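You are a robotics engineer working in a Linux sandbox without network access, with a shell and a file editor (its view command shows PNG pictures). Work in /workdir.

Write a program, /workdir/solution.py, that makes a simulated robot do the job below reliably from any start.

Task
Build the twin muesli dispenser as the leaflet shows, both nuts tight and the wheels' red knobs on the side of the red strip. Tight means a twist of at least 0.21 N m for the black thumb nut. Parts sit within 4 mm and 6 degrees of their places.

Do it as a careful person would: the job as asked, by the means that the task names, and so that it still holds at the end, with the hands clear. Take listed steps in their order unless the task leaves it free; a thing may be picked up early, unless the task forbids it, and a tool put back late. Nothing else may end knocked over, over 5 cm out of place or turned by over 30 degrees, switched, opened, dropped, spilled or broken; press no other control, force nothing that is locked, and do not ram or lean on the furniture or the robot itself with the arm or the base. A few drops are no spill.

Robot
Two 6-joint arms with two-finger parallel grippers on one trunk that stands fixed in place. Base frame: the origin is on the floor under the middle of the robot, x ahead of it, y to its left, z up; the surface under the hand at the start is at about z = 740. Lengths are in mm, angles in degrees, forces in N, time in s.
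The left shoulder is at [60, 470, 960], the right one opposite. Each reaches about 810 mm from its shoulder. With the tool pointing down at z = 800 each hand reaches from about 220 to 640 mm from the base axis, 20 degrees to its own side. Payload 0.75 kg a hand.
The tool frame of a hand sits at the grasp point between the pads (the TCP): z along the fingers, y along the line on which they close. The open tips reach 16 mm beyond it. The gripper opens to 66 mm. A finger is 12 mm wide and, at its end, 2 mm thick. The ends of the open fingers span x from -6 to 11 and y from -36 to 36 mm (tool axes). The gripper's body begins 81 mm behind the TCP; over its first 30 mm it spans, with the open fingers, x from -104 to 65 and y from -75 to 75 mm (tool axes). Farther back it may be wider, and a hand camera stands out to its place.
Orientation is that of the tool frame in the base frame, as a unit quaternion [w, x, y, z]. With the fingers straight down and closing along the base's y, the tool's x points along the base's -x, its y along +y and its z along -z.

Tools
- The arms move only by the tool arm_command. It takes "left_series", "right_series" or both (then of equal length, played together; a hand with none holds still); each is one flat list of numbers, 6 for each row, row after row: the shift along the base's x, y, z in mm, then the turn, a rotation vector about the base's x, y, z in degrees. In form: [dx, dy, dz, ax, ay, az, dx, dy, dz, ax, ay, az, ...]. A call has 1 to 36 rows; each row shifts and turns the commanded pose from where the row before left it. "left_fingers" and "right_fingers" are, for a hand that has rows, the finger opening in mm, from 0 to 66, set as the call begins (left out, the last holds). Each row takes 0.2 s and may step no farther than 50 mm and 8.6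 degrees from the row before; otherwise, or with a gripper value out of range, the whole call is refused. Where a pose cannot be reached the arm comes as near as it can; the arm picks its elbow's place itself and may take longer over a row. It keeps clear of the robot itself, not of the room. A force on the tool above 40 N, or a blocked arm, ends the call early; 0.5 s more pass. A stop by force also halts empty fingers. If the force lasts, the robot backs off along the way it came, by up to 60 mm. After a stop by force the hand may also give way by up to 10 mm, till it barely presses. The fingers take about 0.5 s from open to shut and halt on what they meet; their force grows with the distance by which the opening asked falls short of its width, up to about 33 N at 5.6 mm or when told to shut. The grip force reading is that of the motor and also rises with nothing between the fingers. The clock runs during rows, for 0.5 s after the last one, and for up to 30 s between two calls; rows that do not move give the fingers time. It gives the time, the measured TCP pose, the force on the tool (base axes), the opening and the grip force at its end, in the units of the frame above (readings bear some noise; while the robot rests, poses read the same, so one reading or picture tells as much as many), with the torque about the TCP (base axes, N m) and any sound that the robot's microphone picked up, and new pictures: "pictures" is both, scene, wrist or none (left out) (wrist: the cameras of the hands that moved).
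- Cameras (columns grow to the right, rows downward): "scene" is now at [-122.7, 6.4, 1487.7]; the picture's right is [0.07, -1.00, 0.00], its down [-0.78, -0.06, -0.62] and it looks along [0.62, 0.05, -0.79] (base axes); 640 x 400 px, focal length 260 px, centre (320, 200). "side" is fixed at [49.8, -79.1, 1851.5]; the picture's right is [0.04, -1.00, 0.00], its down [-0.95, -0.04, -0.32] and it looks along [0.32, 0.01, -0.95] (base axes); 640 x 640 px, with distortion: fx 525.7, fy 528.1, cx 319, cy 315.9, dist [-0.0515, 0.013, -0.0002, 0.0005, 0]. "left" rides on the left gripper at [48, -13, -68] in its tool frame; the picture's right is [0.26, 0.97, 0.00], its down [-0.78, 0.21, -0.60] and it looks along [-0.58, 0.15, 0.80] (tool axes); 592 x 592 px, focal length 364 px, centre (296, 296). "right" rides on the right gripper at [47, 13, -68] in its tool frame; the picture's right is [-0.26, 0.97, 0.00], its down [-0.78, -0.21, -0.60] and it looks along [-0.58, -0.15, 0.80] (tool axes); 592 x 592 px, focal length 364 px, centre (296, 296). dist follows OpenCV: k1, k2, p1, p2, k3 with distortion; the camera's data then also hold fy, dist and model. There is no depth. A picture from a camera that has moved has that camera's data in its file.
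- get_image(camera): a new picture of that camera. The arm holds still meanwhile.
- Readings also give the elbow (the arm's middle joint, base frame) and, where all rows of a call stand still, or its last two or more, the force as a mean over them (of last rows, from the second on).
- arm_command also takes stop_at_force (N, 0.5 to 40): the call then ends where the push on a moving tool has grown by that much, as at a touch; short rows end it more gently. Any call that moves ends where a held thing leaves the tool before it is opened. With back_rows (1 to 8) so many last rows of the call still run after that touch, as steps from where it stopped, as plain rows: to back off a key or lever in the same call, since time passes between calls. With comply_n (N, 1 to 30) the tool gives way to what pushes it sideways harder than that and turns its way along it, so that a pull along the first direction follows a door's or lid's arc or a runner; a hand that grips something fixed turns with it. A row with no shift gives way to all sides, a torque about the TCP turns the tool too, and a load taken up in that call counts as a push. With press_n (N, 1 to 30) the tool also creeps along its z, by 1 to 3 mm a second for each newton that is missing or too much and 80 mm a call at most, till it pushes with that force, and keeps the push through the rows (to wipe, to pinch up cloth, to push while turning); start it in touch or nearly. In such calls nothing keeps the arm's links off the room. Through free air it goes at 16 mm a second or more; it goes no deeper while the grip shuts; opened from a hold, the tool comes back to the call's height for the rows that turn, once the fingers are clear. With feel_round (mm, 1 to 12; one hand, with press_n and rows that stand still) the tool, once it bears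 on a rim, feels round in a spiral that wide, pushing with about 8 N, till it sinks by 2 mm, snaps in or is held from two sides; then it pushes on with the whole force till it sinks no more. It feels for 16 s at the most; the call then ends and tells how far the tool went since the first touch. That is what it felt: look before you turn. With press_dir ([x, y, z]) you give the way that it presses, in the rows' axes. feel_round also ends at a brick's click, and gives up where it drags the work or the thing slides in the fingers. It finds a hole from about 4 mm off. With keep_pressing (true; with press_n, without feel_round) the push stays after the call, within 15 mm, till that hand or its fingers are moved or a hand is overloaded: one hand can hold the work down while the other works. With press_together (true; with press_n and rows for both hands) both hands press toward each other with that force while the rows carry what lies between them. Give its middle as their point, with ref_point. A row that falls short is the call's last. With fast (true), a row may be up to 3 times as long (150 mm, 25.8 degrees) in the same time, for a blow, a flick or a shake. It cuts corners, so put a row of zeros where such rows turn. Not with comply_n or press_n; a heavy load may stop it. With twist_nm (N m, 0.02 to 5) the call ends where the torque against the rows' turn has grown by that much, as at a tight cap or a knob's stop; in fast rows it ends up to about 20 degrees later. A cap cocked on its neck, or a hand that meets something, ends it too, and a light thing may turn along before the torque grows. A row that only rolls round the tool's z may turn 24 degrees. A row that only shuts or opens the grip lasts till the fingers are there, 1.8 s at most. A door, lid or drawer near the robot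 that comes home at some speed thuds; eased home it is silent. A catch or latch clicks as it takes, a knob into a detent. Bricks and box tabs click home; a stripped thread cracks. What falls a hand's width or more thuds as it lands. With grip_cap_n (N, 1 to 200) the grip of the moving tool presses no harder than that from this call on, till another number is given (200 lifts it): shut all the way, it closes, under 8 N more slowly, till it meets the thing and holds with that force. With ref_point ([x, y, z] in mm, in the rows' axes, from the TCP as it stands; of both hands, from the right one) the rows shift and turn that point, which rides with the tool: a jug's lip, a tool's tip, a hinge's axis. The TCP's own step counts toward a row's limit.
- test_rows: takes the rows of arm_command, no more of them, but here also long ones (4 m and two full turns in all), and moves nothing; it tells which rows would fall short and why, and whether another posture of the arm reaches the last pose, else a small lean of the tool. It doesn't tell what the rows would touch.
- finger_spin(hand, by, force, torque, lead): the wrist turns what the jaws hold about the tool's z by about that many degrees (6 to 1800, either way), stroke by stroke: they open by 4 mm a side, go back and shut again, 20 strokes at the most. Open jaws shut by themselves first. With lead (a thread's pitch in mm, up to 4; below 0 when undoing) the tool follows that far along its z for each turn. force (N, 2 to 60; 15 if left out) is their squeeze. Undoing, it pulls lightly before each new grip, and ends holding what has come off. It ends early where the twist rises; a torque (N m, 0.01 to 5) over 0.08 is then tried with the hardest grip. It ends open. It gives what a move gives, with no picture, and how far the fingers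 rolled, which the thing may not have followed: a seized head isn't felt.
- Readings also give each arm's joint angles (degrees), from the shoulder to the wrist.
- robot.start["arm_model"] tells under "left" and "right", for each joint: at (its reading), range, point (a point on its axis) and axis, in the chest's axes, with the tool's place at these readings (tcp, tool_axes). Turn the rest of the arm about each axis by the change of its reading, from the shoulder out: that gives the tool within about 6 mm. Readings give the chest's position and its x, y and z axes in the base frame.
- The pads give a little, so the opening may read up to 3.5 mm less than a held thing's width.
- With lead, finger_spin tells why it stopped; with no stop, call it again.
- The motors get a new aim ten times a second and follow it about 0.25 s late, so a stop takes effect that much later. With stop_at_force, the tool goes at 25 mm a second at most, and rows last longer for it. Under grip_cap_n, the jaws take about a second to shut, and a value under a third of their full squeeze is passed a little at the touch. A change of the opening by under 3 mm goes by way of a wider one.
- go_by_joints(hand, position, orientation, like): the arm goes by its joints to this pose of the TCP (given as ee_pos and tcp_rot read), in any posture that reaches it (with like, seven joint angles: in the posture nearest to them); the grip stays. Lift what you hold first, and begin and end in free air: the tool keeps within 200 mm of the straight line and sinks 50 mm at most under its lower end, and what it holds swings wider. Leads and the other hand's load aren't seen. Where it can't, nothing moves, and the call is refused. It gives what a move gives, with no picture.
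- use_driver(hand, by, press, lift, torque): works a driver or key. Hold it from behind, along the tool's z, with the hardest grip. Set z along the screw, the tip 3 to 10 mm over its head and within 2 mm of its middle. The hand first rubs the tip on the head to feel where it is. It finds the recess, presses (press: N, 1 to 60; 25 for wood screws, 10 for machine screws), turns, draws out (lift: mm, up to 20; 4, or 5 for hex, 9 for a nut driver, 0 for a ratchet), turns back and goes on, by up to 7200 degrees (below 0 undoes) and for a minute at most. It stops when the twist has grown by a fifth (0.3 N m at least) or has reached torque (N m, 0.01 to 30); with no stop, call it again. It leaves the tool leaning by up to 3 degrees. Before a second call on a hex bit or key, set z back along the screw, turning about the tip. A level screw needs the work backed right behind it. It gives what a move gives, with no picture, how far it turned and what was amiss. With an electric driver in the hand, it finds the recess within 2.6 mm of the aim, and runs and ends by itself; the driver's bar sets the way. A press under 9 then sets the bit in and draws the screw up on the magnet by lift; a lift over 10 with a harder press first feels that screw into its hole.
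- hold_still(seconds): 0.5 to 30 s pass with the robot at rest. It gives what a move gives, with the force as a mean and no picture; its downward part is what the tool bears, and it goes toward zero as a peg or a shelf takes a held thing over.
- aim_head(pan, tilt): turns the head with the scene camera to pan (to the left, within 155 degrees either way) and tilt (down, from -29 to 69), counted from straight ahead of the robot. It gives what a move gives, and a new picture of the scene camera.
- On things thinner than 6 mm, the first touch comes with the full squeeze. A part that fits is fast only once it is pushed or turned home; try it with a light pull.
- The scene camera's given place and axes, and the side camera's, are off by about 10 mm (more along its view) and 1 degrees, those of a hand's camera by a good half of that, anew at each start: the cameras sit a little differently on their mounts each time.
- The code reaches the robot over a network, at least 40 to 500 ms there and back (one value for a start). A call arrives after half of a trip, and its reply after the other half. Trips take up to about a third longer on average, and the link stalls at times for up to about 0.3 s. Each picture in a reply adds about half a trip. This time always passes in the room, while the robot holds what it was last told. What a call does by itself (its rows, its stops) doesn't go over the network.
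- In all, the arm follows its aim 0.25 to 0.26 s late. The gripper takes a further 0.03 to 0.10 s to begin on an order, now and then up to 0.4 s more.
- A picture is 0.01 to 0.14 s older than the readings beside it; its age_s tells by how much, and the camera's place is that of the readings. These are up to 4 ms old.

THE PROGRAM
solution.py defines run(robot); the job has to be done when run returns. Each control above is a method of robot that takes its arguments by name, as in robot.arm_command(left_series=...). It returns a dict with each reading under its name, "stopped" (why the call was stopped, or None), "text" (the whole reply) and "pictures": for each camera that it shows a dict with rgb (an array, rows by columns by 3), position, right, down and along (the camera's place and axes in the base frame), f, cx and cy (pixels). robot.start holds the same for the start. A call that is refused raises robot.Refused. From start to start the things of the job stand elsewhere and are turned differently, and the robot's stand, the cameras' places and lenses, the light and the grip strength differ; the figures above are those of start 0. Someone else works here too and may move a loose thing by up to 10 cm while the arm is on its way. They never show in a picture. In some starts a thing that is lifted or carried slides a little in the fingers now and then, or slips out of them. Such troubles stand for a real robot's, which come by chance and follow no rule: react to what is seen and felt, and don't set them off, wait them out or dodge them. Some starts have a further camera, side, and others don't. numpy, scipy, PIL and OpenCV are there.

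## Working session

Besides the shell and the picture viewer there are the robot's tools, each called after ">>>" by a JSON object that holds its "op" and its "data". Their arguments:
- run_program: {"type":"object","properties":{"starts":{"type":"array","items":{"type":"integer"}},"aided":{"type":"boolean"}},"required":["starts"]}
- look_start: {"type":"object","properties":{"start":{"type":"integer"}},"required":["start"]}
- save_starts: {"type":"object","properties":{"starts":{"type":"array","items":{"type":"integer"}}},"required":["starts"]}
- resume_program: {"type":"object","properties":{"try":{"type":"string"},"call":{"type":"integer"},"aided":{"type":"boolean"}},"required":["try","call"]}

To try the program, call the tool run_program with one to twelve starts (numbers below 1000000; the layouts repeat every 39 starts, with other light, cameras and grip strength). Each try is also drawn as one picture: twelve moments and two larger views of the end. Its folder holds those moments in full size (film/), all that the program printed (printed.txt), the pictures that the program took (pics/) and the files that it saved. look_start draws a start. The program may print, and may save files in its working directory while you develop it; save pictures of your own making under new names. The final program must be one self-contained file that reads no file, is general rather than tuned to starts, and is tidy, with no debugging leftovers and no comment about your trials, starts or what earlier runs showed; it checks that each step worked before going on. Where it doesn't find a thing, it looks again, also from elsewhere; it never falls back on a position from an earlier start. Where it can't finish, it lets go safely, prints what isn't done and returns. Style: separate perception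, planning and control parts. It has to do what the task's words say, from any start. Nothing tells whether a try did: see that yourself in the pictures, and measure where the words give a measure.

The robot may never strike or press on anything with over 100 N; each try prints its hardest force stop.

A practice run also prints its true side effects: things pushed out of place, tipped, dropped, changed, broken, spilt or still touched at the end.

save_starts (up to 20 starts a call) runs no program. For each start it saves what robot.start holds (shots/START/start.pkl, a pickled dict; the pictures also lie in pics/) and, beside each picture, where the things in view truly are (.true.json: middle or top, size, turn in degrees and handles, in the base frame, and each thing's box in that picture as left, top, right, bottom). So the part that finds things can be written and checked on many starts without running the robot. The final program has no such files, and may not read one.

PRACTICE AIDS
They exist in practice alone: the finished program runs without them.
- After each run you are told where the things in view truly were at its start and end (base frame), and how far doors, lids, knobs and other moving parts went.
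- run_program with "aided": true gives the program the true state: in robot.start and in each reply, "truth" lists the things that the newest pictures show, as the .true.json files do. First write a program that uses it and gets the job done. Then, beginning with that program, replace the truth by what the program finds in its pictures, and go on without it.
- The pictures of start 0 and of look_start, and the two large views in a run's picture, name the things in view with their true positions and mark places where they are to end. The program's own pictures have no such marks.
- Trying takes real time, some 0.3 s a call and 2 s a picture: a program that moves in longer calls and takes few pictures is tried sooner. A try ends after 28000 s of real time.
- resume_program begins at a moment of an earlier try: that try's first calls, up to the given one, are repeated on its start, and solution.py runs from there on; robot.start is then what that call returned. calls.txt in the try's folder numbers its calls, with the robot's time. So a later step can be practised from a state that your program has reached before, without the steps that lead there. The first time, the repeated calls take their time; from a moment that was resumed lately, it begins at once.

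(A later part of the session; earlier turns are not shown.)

>>> {"op": "run_program", "data": {"starts": [12,14,17,11,20,23,24,26,27,28,2,3], "aided": true}}

```text
start 12: the program ran to its end; ended at 1507 s after 400 calls; force stops 0; side effects: none; picture: runs/017_start12/film.png
truly, at the start (base frame, mm): dispenser base middle [479.0, 47.0, 801.0], turned -90.0 degrees; wooden yoke middle [595.0, 85.0, 745.0], turned -91.0 degrees; portion cup middle [459.0, 279.0, 761.0], turned 24.0 degrees; black pillar middle [650.0, 314.0, 780.0], turned -73.0 degrees; wheel chamber middle [336.0, 67.0, 777.0], turned 174.0 degrees; paddle wheel middle [342.0, 306.0, 758.0], turned -129.0 degrees; clear hopper middle [561.0, 380.0, 794.0], turned 176.0 degrees; hopper lid middle [462.0, 503.0, 756.0], turned -98.0 degrees; portion cup middle [311.0, -322.0, 761.0], turned -28.0 degrees; black pillar middle [490.0, -237.0, 780.0], turned 66.0 degrees; wheel chamber middle [599.0, -236.0, 777.0], turned 129.0 degrees; paddle wheel middle [302.0, -452.0, 758.0], turned 19.0 degrees; clear hopper middle [564.0, -471.0, 794.0], turned 147.0 degrees; hopper lid middle [445.0, -421.0, 756.0], turned -85.0 degrees; black thumb nut middle [715.0, 435.0, 748.0], turned 97.0 degrees; black thumb nut middle [438.0, -214.0, 748.0], turned 158.0 degrees
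truly, at the end (base frame, mm): dispenser base middle [478.0, 47.0, 801.0], turned -91.0 degrees; wooden yoke middle [478.0, 47.0, 839.0], turned -91.0 degrees; portion cup middle [480.0, 95.0, 775.0], turned 3.0 degrees; black pillar middle [480.0, 182.0, 794.0], turned -95.0 degrees; wheel chamber middle [479.0, 97.0, 869.0], turned -91.0 degrees; paddle wheel middle [470.0, 96.0, 872.0], turned -91.0 degrees; clear hopper middle [479.0, 97.0, 952.0], turned 179.0 degrees; hopper lid middle [480.0, 96.0, 1014.0], turned -90.0 degrees; portion cup middle [479.0, -3.0, 775.0], turned 90.0 degrees; black pillar middle [477.0, -88.0, 794.0], turned 74.0 degrees; wheel chamber middle [478.0, -3.0, 869.0], turned 90.0 degrees; paddle wheel middle [468.0, -3.0, 872.0], turned -90.0 degrees; clear hopper middle [479.0, -2.0, 952.0], turned -90.0 degrees; hopper lid middle [479.0, -2.0, 1014.0], turned -145.0 degrees; black thumb nut middle [480.0, 182.0, 852.0], turned 50.0 degrees; black thumb nut middle [477.0, -88.0, 852.0], turned 154.0 degrees
[184] twists 0.16 0.05 0.39 0.40
[277] twists 0.29 0.32 0.34 0.40
[400] The dispenser is built.
calls 400 sim 1507 real 3060 cpu 330

start 14: the program ran to its end; ended at 1524 s after 388 calls; force stops 0; side effects: none; picture: runs/017_start14/film.png
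truly, at the start (base frame, mm): dispenser base middle [523.0, -15.0, 801.0], turned 88.0 degrees; wooden yoke middle [388.0, -115.0, 745.0], turned -97.0 degrees; portion cup middle [406.0, 170.0, 761.0], turned -153.0 degrees; black pillar middle [336.0, 270.0, 780.0], turned 106.0 degrees; wheel chamber middle [528.0, 268.0, 777.0], turned -150.0 degrees; paddle wheel middle [639.0, 181.0, 758.0], turned -10.0 degrees; clear hopper middle [694.0, 468.0, 794.0], turned -174.0 degrees; hopper lid middle [570.0, 369.0, 756.0], turned -97.0 degrees; portion cup middle [389.0, -456.0, 761.0], turned 18.0 degrees; black pillar middle [542.0, -509.0, 780.0], turned 19.0 degrees; wheel chamber middle [640.0, -191.0, 777.0], turned -160.0 degrees; paddle wheel middle [356.0, -345.0, 758.0], turned -4.0 degrees; clear hopper middle [596.0, -394.0, 794.0], turned 151.0 degrees; hopper lid middle [467.0, -356.0, 756.0], turned 101.0 degrees; black thumb nut middle [404.0, 244.0, 748.0], turned 17.0 degrees; black thumb nut middle [637.0, -74.0, 748.0], turned 92.0 degrees
truly, at the end (base frame, mm): dispenser base middle [521.0, -15.0, 801.0], turned 87.0 degrees; wooden yoke middle [521.0, -14.0, 839.0], turned -93.0 degrees; portion cup middle [524.0, 34.0, 775.0], turned 144.0 degrees; black pillar middle [528.0, 120.0, 794.0], turned 80.0 degrees; wheel chamber middle [524.0, 36.0, 869.0], turned -94.0 degrees; paddle wheel middle [534.0, 35.0, 872.0], turned 84.0 degrees; clear hopper middle [525.0, 36.0, 952.0], turned 176.0 degrees; hopper lid middle [525.0, 37.0, 1014.0], turned 168.0 degrees; portion cup middle [518.0, -65.0, 775.0], turned 144.0 degrees; black pillar middle [513.0, -150.0, 794.0], turned 62.0 degrees; wheel chamber middle [519.0, -64.0, 869.0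], turned -93.0 degrees; paddle wheel middle [529.0, -65.0, 872.0], turned 87.0 degrees; clear hopper middle [519.0, -65.0, 952.0], turned 177.0 degrees; hopper lid middle [519.0, -65.0, 1014.0], turned 17.0 degrees; black thumb nut middle [528.0, 120.0, 852.0], turned -33.0 degrees; black thumb nut middle [514.0, -150.0, 852.0], turned 108.0 degrees
[185] twists 0.28 0.31 0.40 0.41
[278] twists 0.26 0.32 0.35 0.41
[388] The dispenser is built.
calls 388 sim 1524 real 3134 cpu 354

start 17: the program ran to its end; ended at 2100 s after 521 calls; force stops 0; side effects: none; picture: runs/017_start17/film.png
truly, at the start (base frame, mm): dispenser base middle [475.0, 30.0, 801.0], turned -93.0 degrees; wooden yoke middle [358.0, 113.0, 745.0], turned -91.0 degrees; portion cup middle [495.0, 571.0, 761.0], turned 16.0 degrees; black pillar middle [505.0, 437.0, 780.0], turned -27.0 degrees; wheel chamber middle [379.0, 389.0, 777.0], turned -22.0 degrees; paddle wheel middle [608.0, 199.0, 758.0], turned 10.0 degrees; clear hopper middle [634.0, 495.0, 794.0], turned 71.0 degrees; hopper lid middle [375.0, 492.0, 756.0], turned -97.0 degrees; portion cup middle [343.0, -157.0, 761.0], turned -145.0 degrees; black pillar middle [506.0, -338.0, 780.0], turned 135.0 degrees; wheel chamber middle [419.0, -278.0, 777.0], turned 148.0 degrees; paddle wheel middle [644.0, -169.0, 758.0], turned 137.0 degrees; clear hopper middle [643.0, -434.0, 794.0], turned -25.0 degrees; hopper lid middle [346.0, -414.0, 756.0], turned -161.0 degrees; black thumb nut middle [580.0, -22.0, 748.0], turned 3.0 degrees; black thumb nut middle [422.0, -171.0, 748.0], turned -51.0 degrees
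truly, at the end (base frame, mm): dispenser base middle [474.0, 30.0, 801.0], turned -93.0 degrees; wooden yoke middle [474.0, 30.0, 839.0], turned -93.0 degrees; portion cup middle [478.0, 80.0, 775.0], turned -47.0 degrees; black pillar middle [482.0, 165.0, 794.0], turned -56.0 degrees; wheel chamber middle [477.0, 81.0, 869.0], turned -94.0 degrees; paddle wheel middle [467.0, 82.0, 872.0], turned -94.0 degrees; clear hopper middle [634.0, 495.0, 794.0], turned 71.0 degrees; hopper lid middle [375.0, 492.0, 756.0], turned -97.0 degrees; portion cup middle [473.0, -20.0, 775.0], turned -88.0 degrees; black pillar middle [467.0, -105.0, 794.0], turned 161.0 degrees; wheel chamber middle [472.0, -19.0, 869.0], turned 87.0 degrees; paddle wheel middle [644.0, -552.0, 758.0], turned -119.0 degrees; clear hopper middle [645.0, -431.0, 794.0], turned -24.0 degrees; hopper lid middle [346.0, -414.0, 756.0], turned -161.0 degrees; black thumb nut middle [482.0, 165.0, 852.0], turned 71.0 degrees; black thumb nut middle [467.0, -105.0, 852.0], turned -148.0 degrees
[45] ['heard: thud']
[45] Setback: the right arm was stopped (stopped in row 34 (right hand): the held thing left the tool; the commande
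[226] twists 0.30 0.36 0.31 0.35
[325] twists 0.29 0.31 0.38 0.37
[356] Setback: the wheel is not where it was.
[387] Setback: there is no way to take the wheel to its place.
[409] Setback: no loose wheel is in sight.
EXC Overtime()
calls 522 sim 2100 real 3923 cpu 644

start 11: the program ran to its end; ended at 2104 s after 525 calls; force stops 0; side effects: none; picture: runs/017_start11/film.png
truly, at the start (base frame, mm): dispenser base middle [563.0, 50.0, 801.0], turned 92.0 degrees; wooden yoke middle [326.0, 39.0, 745.0], turned -87.0 degrees; portion cup middle [585.0, 256.0, 761.0], turned 93.0 degrees; black pillar middle [462.0, 179.0, 780.0], turned -22.0 degrees; wheel chamber middle [445.0, 443.0, 777.0], turned 101.0 degrees; paddle wheel middle [389.0, 324.0, 758.0], turned 70.0 degrees; clear hopper middle [541.0, 510.0, 794.0], turned -6.0 degrees; hopper lid middle [320.0, 504.0, 756.0], turned 99.0 degrees; portion cup middle [540.0, -167.0, 761.0], turned -87.0 degrees; black pillar middle [344.0, -266.0, 780.0], turned -110.0 degrees; wheel chamber middle [441.0, -229.0, 777.0], turned 98.0 degrees; paddle wheel middle [344.0, -196.0, 758.0], turned 98.0 degrees; clear hopper middle [656.0, -324.0, 794.0], turned -157.0 degrees; hopper lid middle [708.0, -158.0, 756.0], turned -114.0 degrees; black thumb nut middle [474.0, 271.0, 748.0], turned -31.0 degrees; black thumb nut middle [529.0, -277.0, 748.0], turned -155.0 degrees
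truly, at the end (base frame, mm): dispenser base middle [562.0, 50.0, 801.0], turned 92.0 degrees; wooden yoke middle [561.0, 50.0, 839.0], turned -87.0 degrees; portion cup middle [560.0, 100.0, 775.0], turned 76.0 degrees; black pillar middle [555.0, 185.0, 794.0], turned -8.0 degrees; wheel chamber middle [559.0, 100.0, 869.0], turned -87.0 degrees; paddle wheel middle [570.0, 101.0, 872.0], turned 93.0 degrees; clear hopper middle [541.0, 510.0, 794.0], turned -6.0 degrees; hopper lid middle [320.0, 504.0, 756.0], turned 99.0 degrees; portion cup middle [564.0, -1.0, 775.0], turned -31.0 degrees; black pillar middle [567.0, -84.0, 794.0], turned -18.0 degrees; wheel chamber middle [564.0, 1.0, 869.0], turned 92.0 degrees; paddle wheel middle [575.0, 2.0, 872.0], turned 92.0 degrees; clear hopper middle [564.0, 1.0, 952.0], turned -88.0 degrees; hopper lid middle [708.0, -158.0, 756.0], turned -114.0 degrees; black thumb nut middle [555.0, 185.0, 852.0], turned -94.0 degrees; black thumb nut middle [567.0, -85.0, 852.0], turned 118.0 degrees
[54] Setback: the cup does not go in.
[291] twists 0.27 0.32 0.39 0.39
[385] twists 0.34 0.35 0.30 0.34
[431] Setback: the right arm fell short of its aim.
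[463] Setback: the wheel does not go home.
[488] Setback: the wheel is not where it was put.
EXC Overtime()
calls 526 sim 2104 real 4125 cpu 548

start 20: the program ran to its end; ended at 1409 s after 409 calls; force stops 0; side effects: none; picture: runs/017_start20/film.png
truly, at the start (base frame, mm): dispenser base middle [470.0, 25.0, 801.0], turned -90.0 degrees; wooden yoke middle [315.0, 14.0, 745.0], turned -88.0 degrees; portion cup middle [328.0, 264.0, 761.0], turned 157.0 degrees; black pillar middle [337.0, 349.0, 780.0], turned -71.0 degrees; wheel chamber middle [589.0, 131.0, 777.0], turned 89.0 degrees; paddle wheel middle [476.0, 260.0, 758.0], turned -77.0 degrees; clear hopper middle [609.0, 364.0, 794.0], turned -22.0 degrees; hopper lid middle [507.0, 490.0, 756.0], turned 76.0 degrees; portion cup middle [333.0, -185.0, 761.0], turned -90.0 degrees; black pillar middle [580.0, -115.0, 780.0], turned 49.0 degrees; wheel chamber middle [476.0, -270.0, 777.0], turned 142.0 degrees; paddle wheel middle [343.0, -262.0, 758.0], turned 99.0 degrees; clear hopper middle [501.0, -417.0, 794.0], turned -172.0 degrees; hopper lid middle [355.0, -376.0, 756.0], turned -167.0 degrees; black thumb nut middle [379.0, 445.0, 748.0], turned 15.0 degrees; black thumb nut middle [400.0, -180.0, 748.0], turned 162.0 degrees
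truly, at the end (base frame, mm): dispenser base middle [469.0, 25.0, 801.0], turned -90.0 degrees; wooden yoke middle [470.0, 25.0, 839.0], turned -90.0 degrees; portion cup middle [471.0, 75.0, 775.0], turned 77.0 degrees; black pillar middle [469.0, 160.0, 794.0], turned -81.0 degrees; wheel chamber middle [471.0, 74.0, 869.0], turned 90.0 degrees; paddle wheel middle [460.0, 73.0, 872.0], turned -90.0 degrees; clear hopper middle [471.0, 74.0, 952.0], turned -90.0 degrees; hopper lid middle [471.0, 73.0, 1014.0], turned -15.0 degrees; portion cup middle [471.0, -24.0, 775.0], turned -130.0 degrees; black pillar middle [470.0, -110.0, 794.0], turned 50.0 degrees; wheel chamber middle [471.0, -25.0, 869.0], turned 90.0 degrees; paddle wheel middle [462.0, -24.0, 872.0], turned -90.0 degrees; clear hopper middle [471.0, -25.0, 952.0], turned 180.0 degrees; hopper lid middle [472.0, -24.0, 1014.0], turned 114.0 degrees; black thumb nut middle [470.0, 160.0, 852.0], turned -26.0 degrees; black thumb nut middle [470.0, -110.0, 852.0], turned 11.0 degrees
[91] Setback: the nut is no longer where it was.
[193] twists 0.27 0.32 0.33 0.36
[296] twists 0.31 0.28 0.32 0.42
[409] The dispenser is built.
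calls 409 sim 1409 real 3044 cpu 353

start 23: the program ran to its end; ended at 1461 s after 422 calls; force stops 0; side effects: none; picture: runs/017_start23/film.png
truly, at the start (base frame, mm): dispenser base middle [421.0, -72.0, 801.0], turned -83.0 degrees; wooden yoke middle [282.0, 26.0, 745.0], turned -96.0 degrees; portion cup middle [332.0, 232.0, 761.0], turned -18.0 degrees; black pillar middle [495.0, 150.0, 780.0], turned -130.0 degrees; wheel chamber middle [516.0, 236.0, 777.0], turned -135.0 degrees; paddle wheel middle [373.0, 315.0, 758.0], turned -108.0 degrees; clear hopper middle [537.0, 352.0, 794.0], turned -73.0 degrees; hopper lid middle [291.0, 470.0, 756.0], turned 14.0 degrees; portion cup middle [366.0, -292.0, 761.0], turned 81.0 degrees; black pillar middle [542.0, -157.0, 780.0], turned 58.0 degrees; wheel chamber middle [454.0, -538.0, 777.0], turned 125.0 degrees; paddle wheel middle [300.0, -396.0, 758.0], turned 156.0 degrees; clear hopper middle [640.0, -316.0, 794.0], turned 49.0 degrees; hopper lid middle [485.0, -310.0, 756.0], turned -8.0 degrees; black thumb nut middle [397.0, 409.0, 748.0], turned 133.0 degrees; black thumb nut middle [411.0, -411.0, 748.0], turned -127.0 degrees
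truly, at the end (base frame, mm): dispenser base middle [419.0, -73.0, 801.0], turned -84.0 degrees; wooden yoke middle [420.0, -72.0, 839.0], turned -84.0 degrees; portion cup middle [415.0, -24.0, 775.0], turned 48.0 degrees; black pillar middle [406.0, 62.0, 794.0], turned -143.0 degrees; wheel chamber middle [414.0, -22.0, 869.0], turned 96.0 degrees; paddle wheel middle [404.0, -24.0, 872.0], turned -84.0 degrees; clear hopper middle [414.0, -23.0, 952.0], turned -174.0 degrees; hopper lid middle [413.0, -23.0, 1014.0], turned -129.0 degrees; portion cup middle [424.0, -122.0, 775.0], turned 84.0 degrees; black pillar middle [434.0, -206.0, 794.0], turned 60.0 degrees; wheel chamber middle [425.0, -122.0, 869.0], turned 96.0 degrees; paddle wheel middle [417.0, -124.0, 872.0], turned -84.0 degrees; clear hopper middle [426.0, -122.0, 952.0], turned 96.0 degrees; hopper lid middle [425.0, -122.0, 1014.0], turned 28.0 degrees; black thumb nut middle [406.0, 62.0, 852.0], turned 49.0 degrees; black thumb nut middle [434.0, -207.0, 852.0], turned -145.0 degrees
[195] twists 0.28 0.27 0.36 0.38
[291] twists 0.26 0.33 0.37 0.42
[422] The dispenser is built.
calls 422 sim 1461 real 3173 cpu 388

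start 24: the program ran to its end; ended at 1496 s after 402 calls; force stops 0; side effects: none; picture: runs/017_start24/film.png
truly, at the start (base frame, mm): dispenser base middle [469.0, 55.0, 801.0], turned 62.0 degrees; wooden yoke middle [270.0, 27.0, 745.0], turned -95.0 degrees; portion cup middle [444.0, 317.0, 761.0], turned 169.0 degrees; black pillar middle [635.0, 485.0, 780.0], turned 132.0 degrees; wheel chamber middle [289.0, 488.0, 777.0], turned 178.0 degrees; paddle wheel middle [412.0, 442.0, 758.0], turned 4.0 degrees; clear hopper middle [543.0, 397.0, 794.0], turned -106.0 degrees; hopper lid middle [274.0, 288.0, 756.0], turned -85.0 degrees; portion cup middle [597.0, -243.0, 761.0], turned 52.0 degrees; black pillar middle [283.0, -226.0, 780.0], turned 175.0 degrees; wheel chamber middle [460.0, -201.0, 777.0], turned -163.0 degrees; paddle wheel middle [360.0, -202.0, 758.0], turned -95.0 degrees; clear hopper middle [633.0, -372.0, 794.0], turned 101.0 degrees; hopper lid middle [336.0, -400.0, 756.0], turned 28.0 degrees; black thumb nut middle [406.0, 535.0, 748.0], turned -89.0 degrees; black thumb nut middle [344.0, -280.0, 748.0], turned -126.0 degrees
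truly, at the end (base frame, mm): dispenser base middle [468.0, 55.0, 801.0], turned 62.0 degrees; wooden yoke middle [468.0, 55.0, 839.0], turned -118.0 degrees; portion cup middle [492.0, 98.0, 775.0], turned 120.0 degrees; black pillar middle [532.0, 174.0, 794.0], turned 94.0 degrees; wheel chamber middle [491.0, 99.0, 869.0], turned -118.0 degrees; paddle wheel middle [500.0, 94.0, 872.0], turned 62.0 degrees; clear hopper middle [491.0, 99.0, 952.0], turned -118.0 degrees; hopper lid middle [491.0, 99.0, 1014.0], turned 18.0 degrees; portion cup middle [445.0, 12.0, 775.0], turned 70.0 degrees; black pillar middle [403.0, -64.0, 794.0], turned 174.0 degrees; wheel chamber middle [445.0, 12.0, 869.0], turned -118.0 degrees; paddle wheel middle [454.0, 7.0, 872.0], turned 62.0 degrees; clear hopper middle [445.0, 12.0, 952.0], turned 152.0 degrees; hopper lid middle [445.0, 13.0, 1014.0], turned 171.0 degrees; black thumb nut middle [532.0, 175.0, 852.0], turned -113.0 degrees; black thumb nut middle [404.0, -63.0, 852.0], turned -169.0 degrees
[172] twists 0.33 0.30 0.32 0.39
[279] twists 0.29 0.30 0.32 0.40
[402] The dispenser is built.
calls 402 sim 1496 real 3174 cpu 374

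start 26: the program ran to its end; ended at 1562 s after 405 calls; force stops 0; side effects: none; picture: runs/017_start26/film.png
truly, at the start (base frame, mm): dispenser base middle [466.0, 56.0, 801.0], turned -87.0 degrees; wooden yoke middle [323.0, 86.0, 745.0], turned -93.0 degrees; portion cup middle [415.0, 508.0, 761.0], turned 77.0 degrees; black pillar middle [621.0, 88.0, 780.0], turned 17.0 degrees; wheel chamber middle [507.0, 337.0, 777.0], turned 66.0 degrees; paddle wheel middle [398.0, 309.0, 758.0], turned -110.0 degrees; clear hopper middle [588.0, 455.0, 794.0], turned 60.0 degrees; hopper lid middle [387.0, 415.0, 756.0], turned -179.0 degrees; portion cup middle [346.0, -172.0, 761.0], turned 173.0 degrees; black pillar middle [610.0, -39.0, 780.0], turned 140.0 degrees; wheel chamber middle [592.0, -112.0, 777.0], turned -55.0 degrees; paddle wheel middle [453.0, -265.0, 758.0], turned -74.0 degrees; clear hopper middle [584.0, -413.0, 794.0], turned -50.0 degrees; hopper lid middle [330.0, -374.0, 756.0], turned -59.0 degrees; black thumb nut middle [637.0, 236.0, 748.0], turned 143.0 degrees; black thumb nut middle [564.0, -211.0, 748.0], turned -35.0 degrees
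truly, at the end (base frame, mm): dispenser base middle [463.0, 55.0, 801.0], turned -88.0 degrees; wooden yoke middle [464.0, 55.0, 839.0], turned -88.0 degrees; portion cup middle [463.0, 105.0, 775.0], turned 69.0 degrees; black pillar middle [459.0, 190.0, 794.0], turned -22.0 degrees; wheel chamber middle [463.0, 106.0, 869.0], turned 92.0 degrees; paddle wheel middle [453.0, 104.0, 872.0], turned -88.0 degrees; clear hopper middle [463.0, 106.0, 952.0], turned 2.0 degrees; hopper lid middle [464.0, 105.0, 1014.0], turned -137.0 degrees; portion cup middle [467.0, 6.0, 775.0], turned -115.0 degrees; black pillar middle [469.0, -79.0, 794.0], turned 112.0 degrees; wheel chamber middle [466.0, 6.0, 869.0], turned -88.0 degrees; paddle wheel middle [457.0, 6.0, 872.0], turned -88.0 degrees; clear hopper middle [467.0, 7.0, 952.0], turned 2.0 degrees; hopper lid middle [467.0, 7.0, 1014.0], turned 83.0 degrees; black thumb nut middle [459.0, 190.0, 852.0], turned 134.0 degrees; black thumb nut middle [469.0, -80.0, 852.0], turned -55.0 degrees
[200] twists 0.32 0.32 0.33 0.40
[282] twists 0.31 0.30 0.34 0.44
[405] The dispenser is built.
calls 405 sim 1561 real 3135 cpu 319

start 27: the program ran to its end; ended at 1547 s after 433 calls; force stops 0; side effects: none; picture: runs/017_start27/film.png
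truly, at the start (base frame, mm): dispenser base middle [483.0, 21.0, 801.0], turned -89.0 degrees; wooden yoke middle [354.0, 43.0, 745.0], turned -93.0 degrees; portion cup middle [596.0, 239.0, 761.0], turned -144.0 degrees; black pillar middle [489.0, 413.0, 780.0], turned -90.0 degrees; wheel chamber middle [699.0, 293.0, 777.0], turned 129.0 degrees; paddle wheel middle [337.0, 280.0, 758.0], turned -26.0 degrees; clear hopper middle [530.0, 508.0, 794.0], turned -118.0 degrees; hopper lid middle [375.0, 456.0, 756.0], turned -126.0 degrees; portion cup middle [296.0, -167.0, 761.0], turned -91.0 degrees; black pillar middle [533.0, -335.0, 780.0], turned -144.0 degrees; wheel chamber middle [352.0, -471.0, 777.0], turned 102.0 degrees; paddle wheel middle [620.0, -104.0, 758.0], turned 136.0 degrees; clear hopper middle [518.0, -436.0, 794.0], turned 96.0 degrees; hopper lid middle [381.0, -338.0, 756.0], turned -16.0 degrees; black thumb nut middle [580.0, 130.0, 748.0], turned 105.0 degrees; black thumb nut middle [633.0, -283.0, 748.0], turned 101.0 degrees
truly, at the end (base frame, mm): dispenser base middle [481.0, 21.0, 801.0], turned -90.0 degrees; wooden yoke middle [482.0, 20.0, 839.0], turned -90.0 degrees; portion cup middle [482.0, 71.0, 775.0], turned -174.0 degrees; black pillar middle [481.0, 155.0, 794.0], turned -108.0 degrees; wheel chamber middle [482.0, 70.0, 869.0], turned 90.0 degrees; paddle wheel middle [474.0, 70.0, 872.0], turned -90.0 degrees; clear hopper middle [482.0, 70.0, 952.0], turned 180.0 degrees; hopper lid middle [483.0, 70.0, 1014.0], turned -77.0 degrees; portion cup middle [481.0, -28.0, 775.0], turned -41.0 degrees; black pillar middle [482.0, -114.0, 794.0], turned -93.0 degrees; wheel chamber middle [483.0, -29.0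, 869.0], turned -90.0 degrees; paddle wheel middle [474.0, -28.0, 872.0], turned -90.0 degrees; clear hopper middle [483.0, -30.0, 952.0], turned 180.0 degrees; hopper lid middle [483.0, -29.0, 1014.0], turned 114.0 degrees; black thumb nut middle [481.0, 156.0, 852.0], turned -143.0 degrees; black thumb nut middle [482.0, -114.0, 852.0], turned 82.0 degrees
[90] Setback: the left arm was stopped (stopped in row 8 (left hand): the held thing left the tool; the commanded p
[213] twists 0.33 0.29 0.38 0.37
[311] twists 0.27 0.32 0.34 0.35
[433] The dispenser is built.
calls 433 sim 1547 real 3220 cpu 433

start 28: the program ran to its end; ended at 1369 s after 406 calls; force stops 0; side effects: none; picture: runs/017_start28/film.png
truly, at the start (base frame, mm): dispenser base middle [432.0, -7.0, 801.0], turned -90.0 degrees; wooden yoke middle [284.0, -40.0, 745.0], turned -79.0 degrees; portion cup middle [304.0, 183.0, 761.0], turned -2.0 degrees; black pillar middle [559.0, 231.0, 780.0], turned 162.0 degrees; wheel chamber middle [497.0, 273.0, 777.0], turned -6.0 degrees; paddle wheel middle [304.0, 279.0, 758.0], turned 155.0 degrees; clear hopper middle [677.0, 366.0, 794.0], turned 66.0 degrees; hopper lid middle [459.0, 490.0, 756.0], turned 140.0 degrees; portion cup middle [440.0, -492.0, 761.0], turned -75.0 degrees; black pillar middle [507.0, -192.0, 780.0], turned 91.0 degrees; wheel chamber middle [608.0, -258.0, 777.0], turned -38.0 degrees; paddle wheel middle [607.0, -381.0, 758.0], turned -57.0 degrees; clear hopper middle [416.0, -283.0, 794.0], turned 139.0 degrees; hopper lid middle [335.0, -449.0, 756.0], turned 167.0 degrees; black thumb nut middle [434.0, 341.0, 748.0], turned -160.0 degrees; black thumb nut middle [554.0, 93.0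, 748.0], turned -125.0 degrees
truly, at the end (base frame, mm): dispenser base middle [431.0, -7.0, 801.0], turned -90.0 degrees; wooden yoke middle [432.0, -7.0, 839.0], turned -90.0 degrees; portion cup middle [432.0, 43.0, 775.0], turned -62.0 degrees; black pillar middle [431.0, 128.0, 794.0], turned 143.0 degrees; wheel chamber middle [431.0, 44.0, 869.0], turned 90.0 degrees; paddle wheel middle [422.0, 44.0, 872.0], turned -90.0 degrees; clear hopper middle [430.0, 44.0, 952.0], turned 1.0 degrees; hopper lid middle [430.0, 44.0, 1014.0], turned 20.0 degrees; portion cup middle [432.0, -57.0, 775.0], turned 35.0 degrees; black pillar middle [432.0, -142.0, 794.0], turned 109.0 degrees; wheel chamber middle [433.0, -56.0, 869.0], turned -90.0 degrees; paddle wheel middle [424.0, -56.0, 872.0], turned -90.0 degrees; clear hopper middle [433.0, -56.0, 952.0], turned -180.0 degrees; hopper lid middle [433.0, -57.0, 1014.0], turned -63.0 degrees; black thumb nut middle [431.0, 128.0, 852.0], turned 108.0 degrees; black thumb nut middle [433.0, -142.0, 852.0], turned -159.0 degrees
[187] twists 0.28 0.32 0.37 0.34
[291] twists 0.32 0.24 0.24 0.25
[406] The dispenser is built.
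calls 406 sim 1369 real 2941 cpu 322

start 2: the program ran to its end; ended at 1404 s after 399 calls; force stops 0; side effects: none; picture: runs/017_start2/film.png
truly, at the start (base frame, mm): dispenser base middle [419.0, -29.0, 801.0], turned -91.0 degrees; wooden yoke middle [276.0, 1.0, 745.0], turned -82.0 degrees; portion cup middle [535.0, 85.0, 761.0], turned -18.0 degrees; black pillar middle [395.0, 498.0, 780.0], turned -94.0 degrees; wheel chamber middle [507.0, 208.0, 777.0], turned 117.0 degrees; paddle wheel middle [326.0, 238.0, 758.0], turned -2.0 degrees; clear hopper middle [462.0, 364.0, 794.0], turned 111.0 degrees; hopper lid middle [321.0, 360.0, 756.0], turned 48.0 degrees; portion cup middle [562.0, -180.0, 761.0], turned 130.0 degrees; black pillar middle [516.0, -75.0, 780.0], turned -67.0 degrees; wheel chamber middle [332.0, -247.0, 777.0], turned -166.0 degrees; paddle wheel middle [340.0, -322.0, 758.0], turned -97.0 degrees; clear hopper middle [558.0, -437.0, 794.0], turned -7.0 degrees; hopper lid middle [366.0, -469.0, 756.0], turned 76.0 degrees; black thumb nut middle [402.0, 198.0, 748.0], turned -38.0 degrees; black thumb nut middle [533.0, -8.0, 748.0], turned -22.0 degrees
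truly, at the end (base frame, mm): dispenser base middle [417.0, -28.0, 801.0], turned -90.0 degrees; wooden yoke middle [418.0, -28.0, 839.0], turned -90.0 degrees; portion cup middle [418.0, 22.0, 775.0], turned -35.0 degrees; black pillar middle [417.0, 107.0, 794.0], turned -135.0 degrees; wheel chamber middle [418.0, 23.0, 869.0], turned 90.0 degrees; paddle wheel middle [408.0, 22.0, 872.0], turned -90.0 degrees; clear hopper middle [418.0, 22.0, 952.0], turned 90.0 degrees; hopper lid middle [418.0, 22.0, 1014.0], turned 120.0 degrees; portion cup middle [417.0, -78.0, 775.0], turned 150.0 degrees; black pillar middle [417.0, -163.0, 794.0], turned -70.0 degrees; wheel chamber middle [418.0, -77.0, 869.0], turned 90.0 degrees; paddle wheel middle [407.0, -77.0, 872.0], turned -90.0 degrees; clear hopper middle [418.0, -76.0, 952.0], turned 0.0 degrees; hopper lid middle [418.0, -76.0, 1014.0], turned 24.0 degrees; black thumb nut middle [418.0, 107.0, 852.0], turned -18.0 degrees; black thumb nut middle [417.0, -163.0, 852.0], turned -161.0 degrees
[180] twists 0.27 0.34 0.34 0.43
[275] twists 0.27 0.30 0.36 0.36
[399] The dispenser is built.
calls 399 sim 1404 real 3089 cpu 382

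start 3: the program ran to its end; ended at 1467 s after 403 calls; force stops 0; side effects: none; picture: runs/017_start3/film.png
truly, at the start (base frame, mm): dispenser base middle [464.0, -55.0, 801.0], turned -92.0 degrees; wooden yoke middle [336.0, -66.0, 745.0], turned -85.0 degrees; portion cup middle [592.0, -78.0, 761.0], turned 90.0 degrees; black pillar middle [463.0, 450.0, 780.0], turned -109.0 degrees; wheel chamber middle [585.0, 132.0, 777.0], turned -139.0 degrees; paddle wheel middle [325.0, 155.0, 758.0], turned 153.0 degrees; clear hopper middle [714.0, 269.0, 794.0], turned 74.0 degrees; hopper lid middle [377.0, 278.0, 756.0], turned -22.0 degrees; portion cup middle [409.0, -449.0, 761.0], turned 82.0 degrees; black pillar middle [487.0, -496.0, 780.0], turned 164.0 degrees; wheel chamber middle [450.0, -288.0, 777.0], turned 69.0 degrees; paddle wheel middle [592.0, -279.0, 758.0], turned 122.0 degrees; clear hopper middle [578.0, -446.0, 794.0], turned -13.0 degrees; hopper lid middle [539.0, -585.0, 756.0], turned 61.0 degrees; black thumb nut middle [472.0, 156.0, 748.0], turned -110.0 degrees; black thumb nut middle [394.0, -366.0, 748.0], turned 114.0 degrees
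truly, at the end (base frame, mm): dispenser base middle [464.0, -55.0, 801.0], turned -92.0 degrees; wooden yoke middle [465.0, -54.0, 839.0], turned -92.0 degrees; portion cup middle [466.0, -3.0, 775.0], turned 118.0 degrees; black pillar middle [469.0, 80.0, 794.0], turned -152.0 degrees; wheel chamber middle [467.0, -5.0, 869.0], turned -92.0 degrees; paddle wheel middle [458.0, -5.0, 872.0], turned -92.0 degrees; clear hopper middle [468.0, -5.0, 952.0], turned -2.0 degrees; hopper lid middle [468.0, -6.0, 1014.0], turned -167.0 degrees; portion cup middle [464.0, -104.0, 776.0], turned 121.0 degrees; black pillar middle [460.0, -189.0, 794.0], turned -162.0 degrees; wheel chamber middle [464.0, -104.0, 869.0], turned 88.0 degrees; paddle wheel middle [455.0, -103.0, 872.0], turned -92.0 degrees; clear hopper middle [464.0, -104.0, 952.0], turned -2.0 degrees; hopper lid middle [463.0, -103.0, 1014.0], turned 78.0 degrees; black thumb nut middle [469.0, 80.0, 852.0], turned -160.0 degrees; black thumb nut middle [460.0, -190.0, 852.0], turned 61.0 degrees
[192] twists 0.26 0.36 0.34 0.36
[289] twists 0.31 0.33 0.32 0.42
[403] The dispenser is built.
calls 403 sim 1467 real 3080 cpu 363
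```

```bash
cd /workdir; wc -l src/*.py; cat tmp/p1.txt | tail -30; echo; cat tmp/p2.txt | tail -30; pgrep -af python
```

```text
    23 src/00_head.py
    98 src/10_geometry.py
   154 src/20_shape.py
   169 src/25_parts.py
    41 src/27_kinds.py
   271 src/30_edges.py
   179 src/32_survey.py
    65 src/35_linkage.py
   185 src/40_belief.py
   253 src/45_world.py
   174 src/50_grips.py
   335 src/55_planner.py
   195 src/60_arm.py
   197 src/65_skills.py
   278 src/70_job.py
  2617 total
0 15 13s []
2 15 16s []
4 15 20s ['ok1:pillar[ 546. -146.](usable)']
6 15 11s []
8 15 16s []
10 15 15s []
12 15 16s []
14 16 23s ['FAIL:earlynut[647.  13.](hemmed)', 'FAIL:chamber[ 632. -100.](hemmed)', 'FAIL:wheel[649. 123.](hemmed)']
16 15 14s []
18 20 45s ['FAIL:earlynut[659.  -6.](hemmed)', 'ok1:hopper[ 582. -317.](usable)']
20 15 48s []
22 15 199s []
24 15 132s []
26 15 141s []
28 15 111s []

1 15 18s ['FAIL:nut[612. -13.](hemmed)']
3 15 16s []
5 16 20s ['ok1:earlychamber[608.  10.](usable)']
7 15 13s []
9 16 23s ['ok1:earlynut[593.  92.](usable)']
11 15 17s []
13 15 37s ['FAIL:nut[552.  -7.](hemmed)']
15 16 19s ['FAIL:nut[638. -22.](hemmed)']
17 18 194s ['FAIL:earlynut[648.  18.](hemmed)']
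19 16 212s []
21 16 259s []
23 15 50s []
25 16 100s []
27 16 114s ['ok1:earlywheel[600. -34.](usable)']
```

```bash
cd /workdir; ls runs/017_start17 | head -20; grep -n "PRINT" runs/017_start17/log.txt | cut -c1-200; grep -n "PRINT" runs/017_start11/log.txt | cut -c1-200
```

```text
calls.txt
film
film.png
log.txt
o006.jpg
o008.jpg
o009.jpg
o010.jpg
o012.jpg
o013.jpg
o014.jpg
o015.jpg
o016.jpg
o017.jpg
o019.jpg
o020.jpg
o021.jpg
o022.jpg
o024.jpg
o026.jpg
45:[45 240s] PRINT Setback: the right arm was stopped (stopped in row 34 (right hand): the held thing left the tool; the commande
374:[356 1312s] PRINT Setback: the wheel is not where it was.
408:[387 1447s] PRINT Setback: there is no way to take the wheel to its place.
428:[409 1556s] PRINT Setback: no loose wheel is in sight.
52:[54 296s] PRINT Setback: the cup does not go in.
450:[431 1711s] PRINT Setback: the right arm fell short of its aim.
491:[463 1844s] PRINT Setback: the wheel does not go home.
520:[488 1954s] PRINT Setback: the wheel is not where it was put.
```

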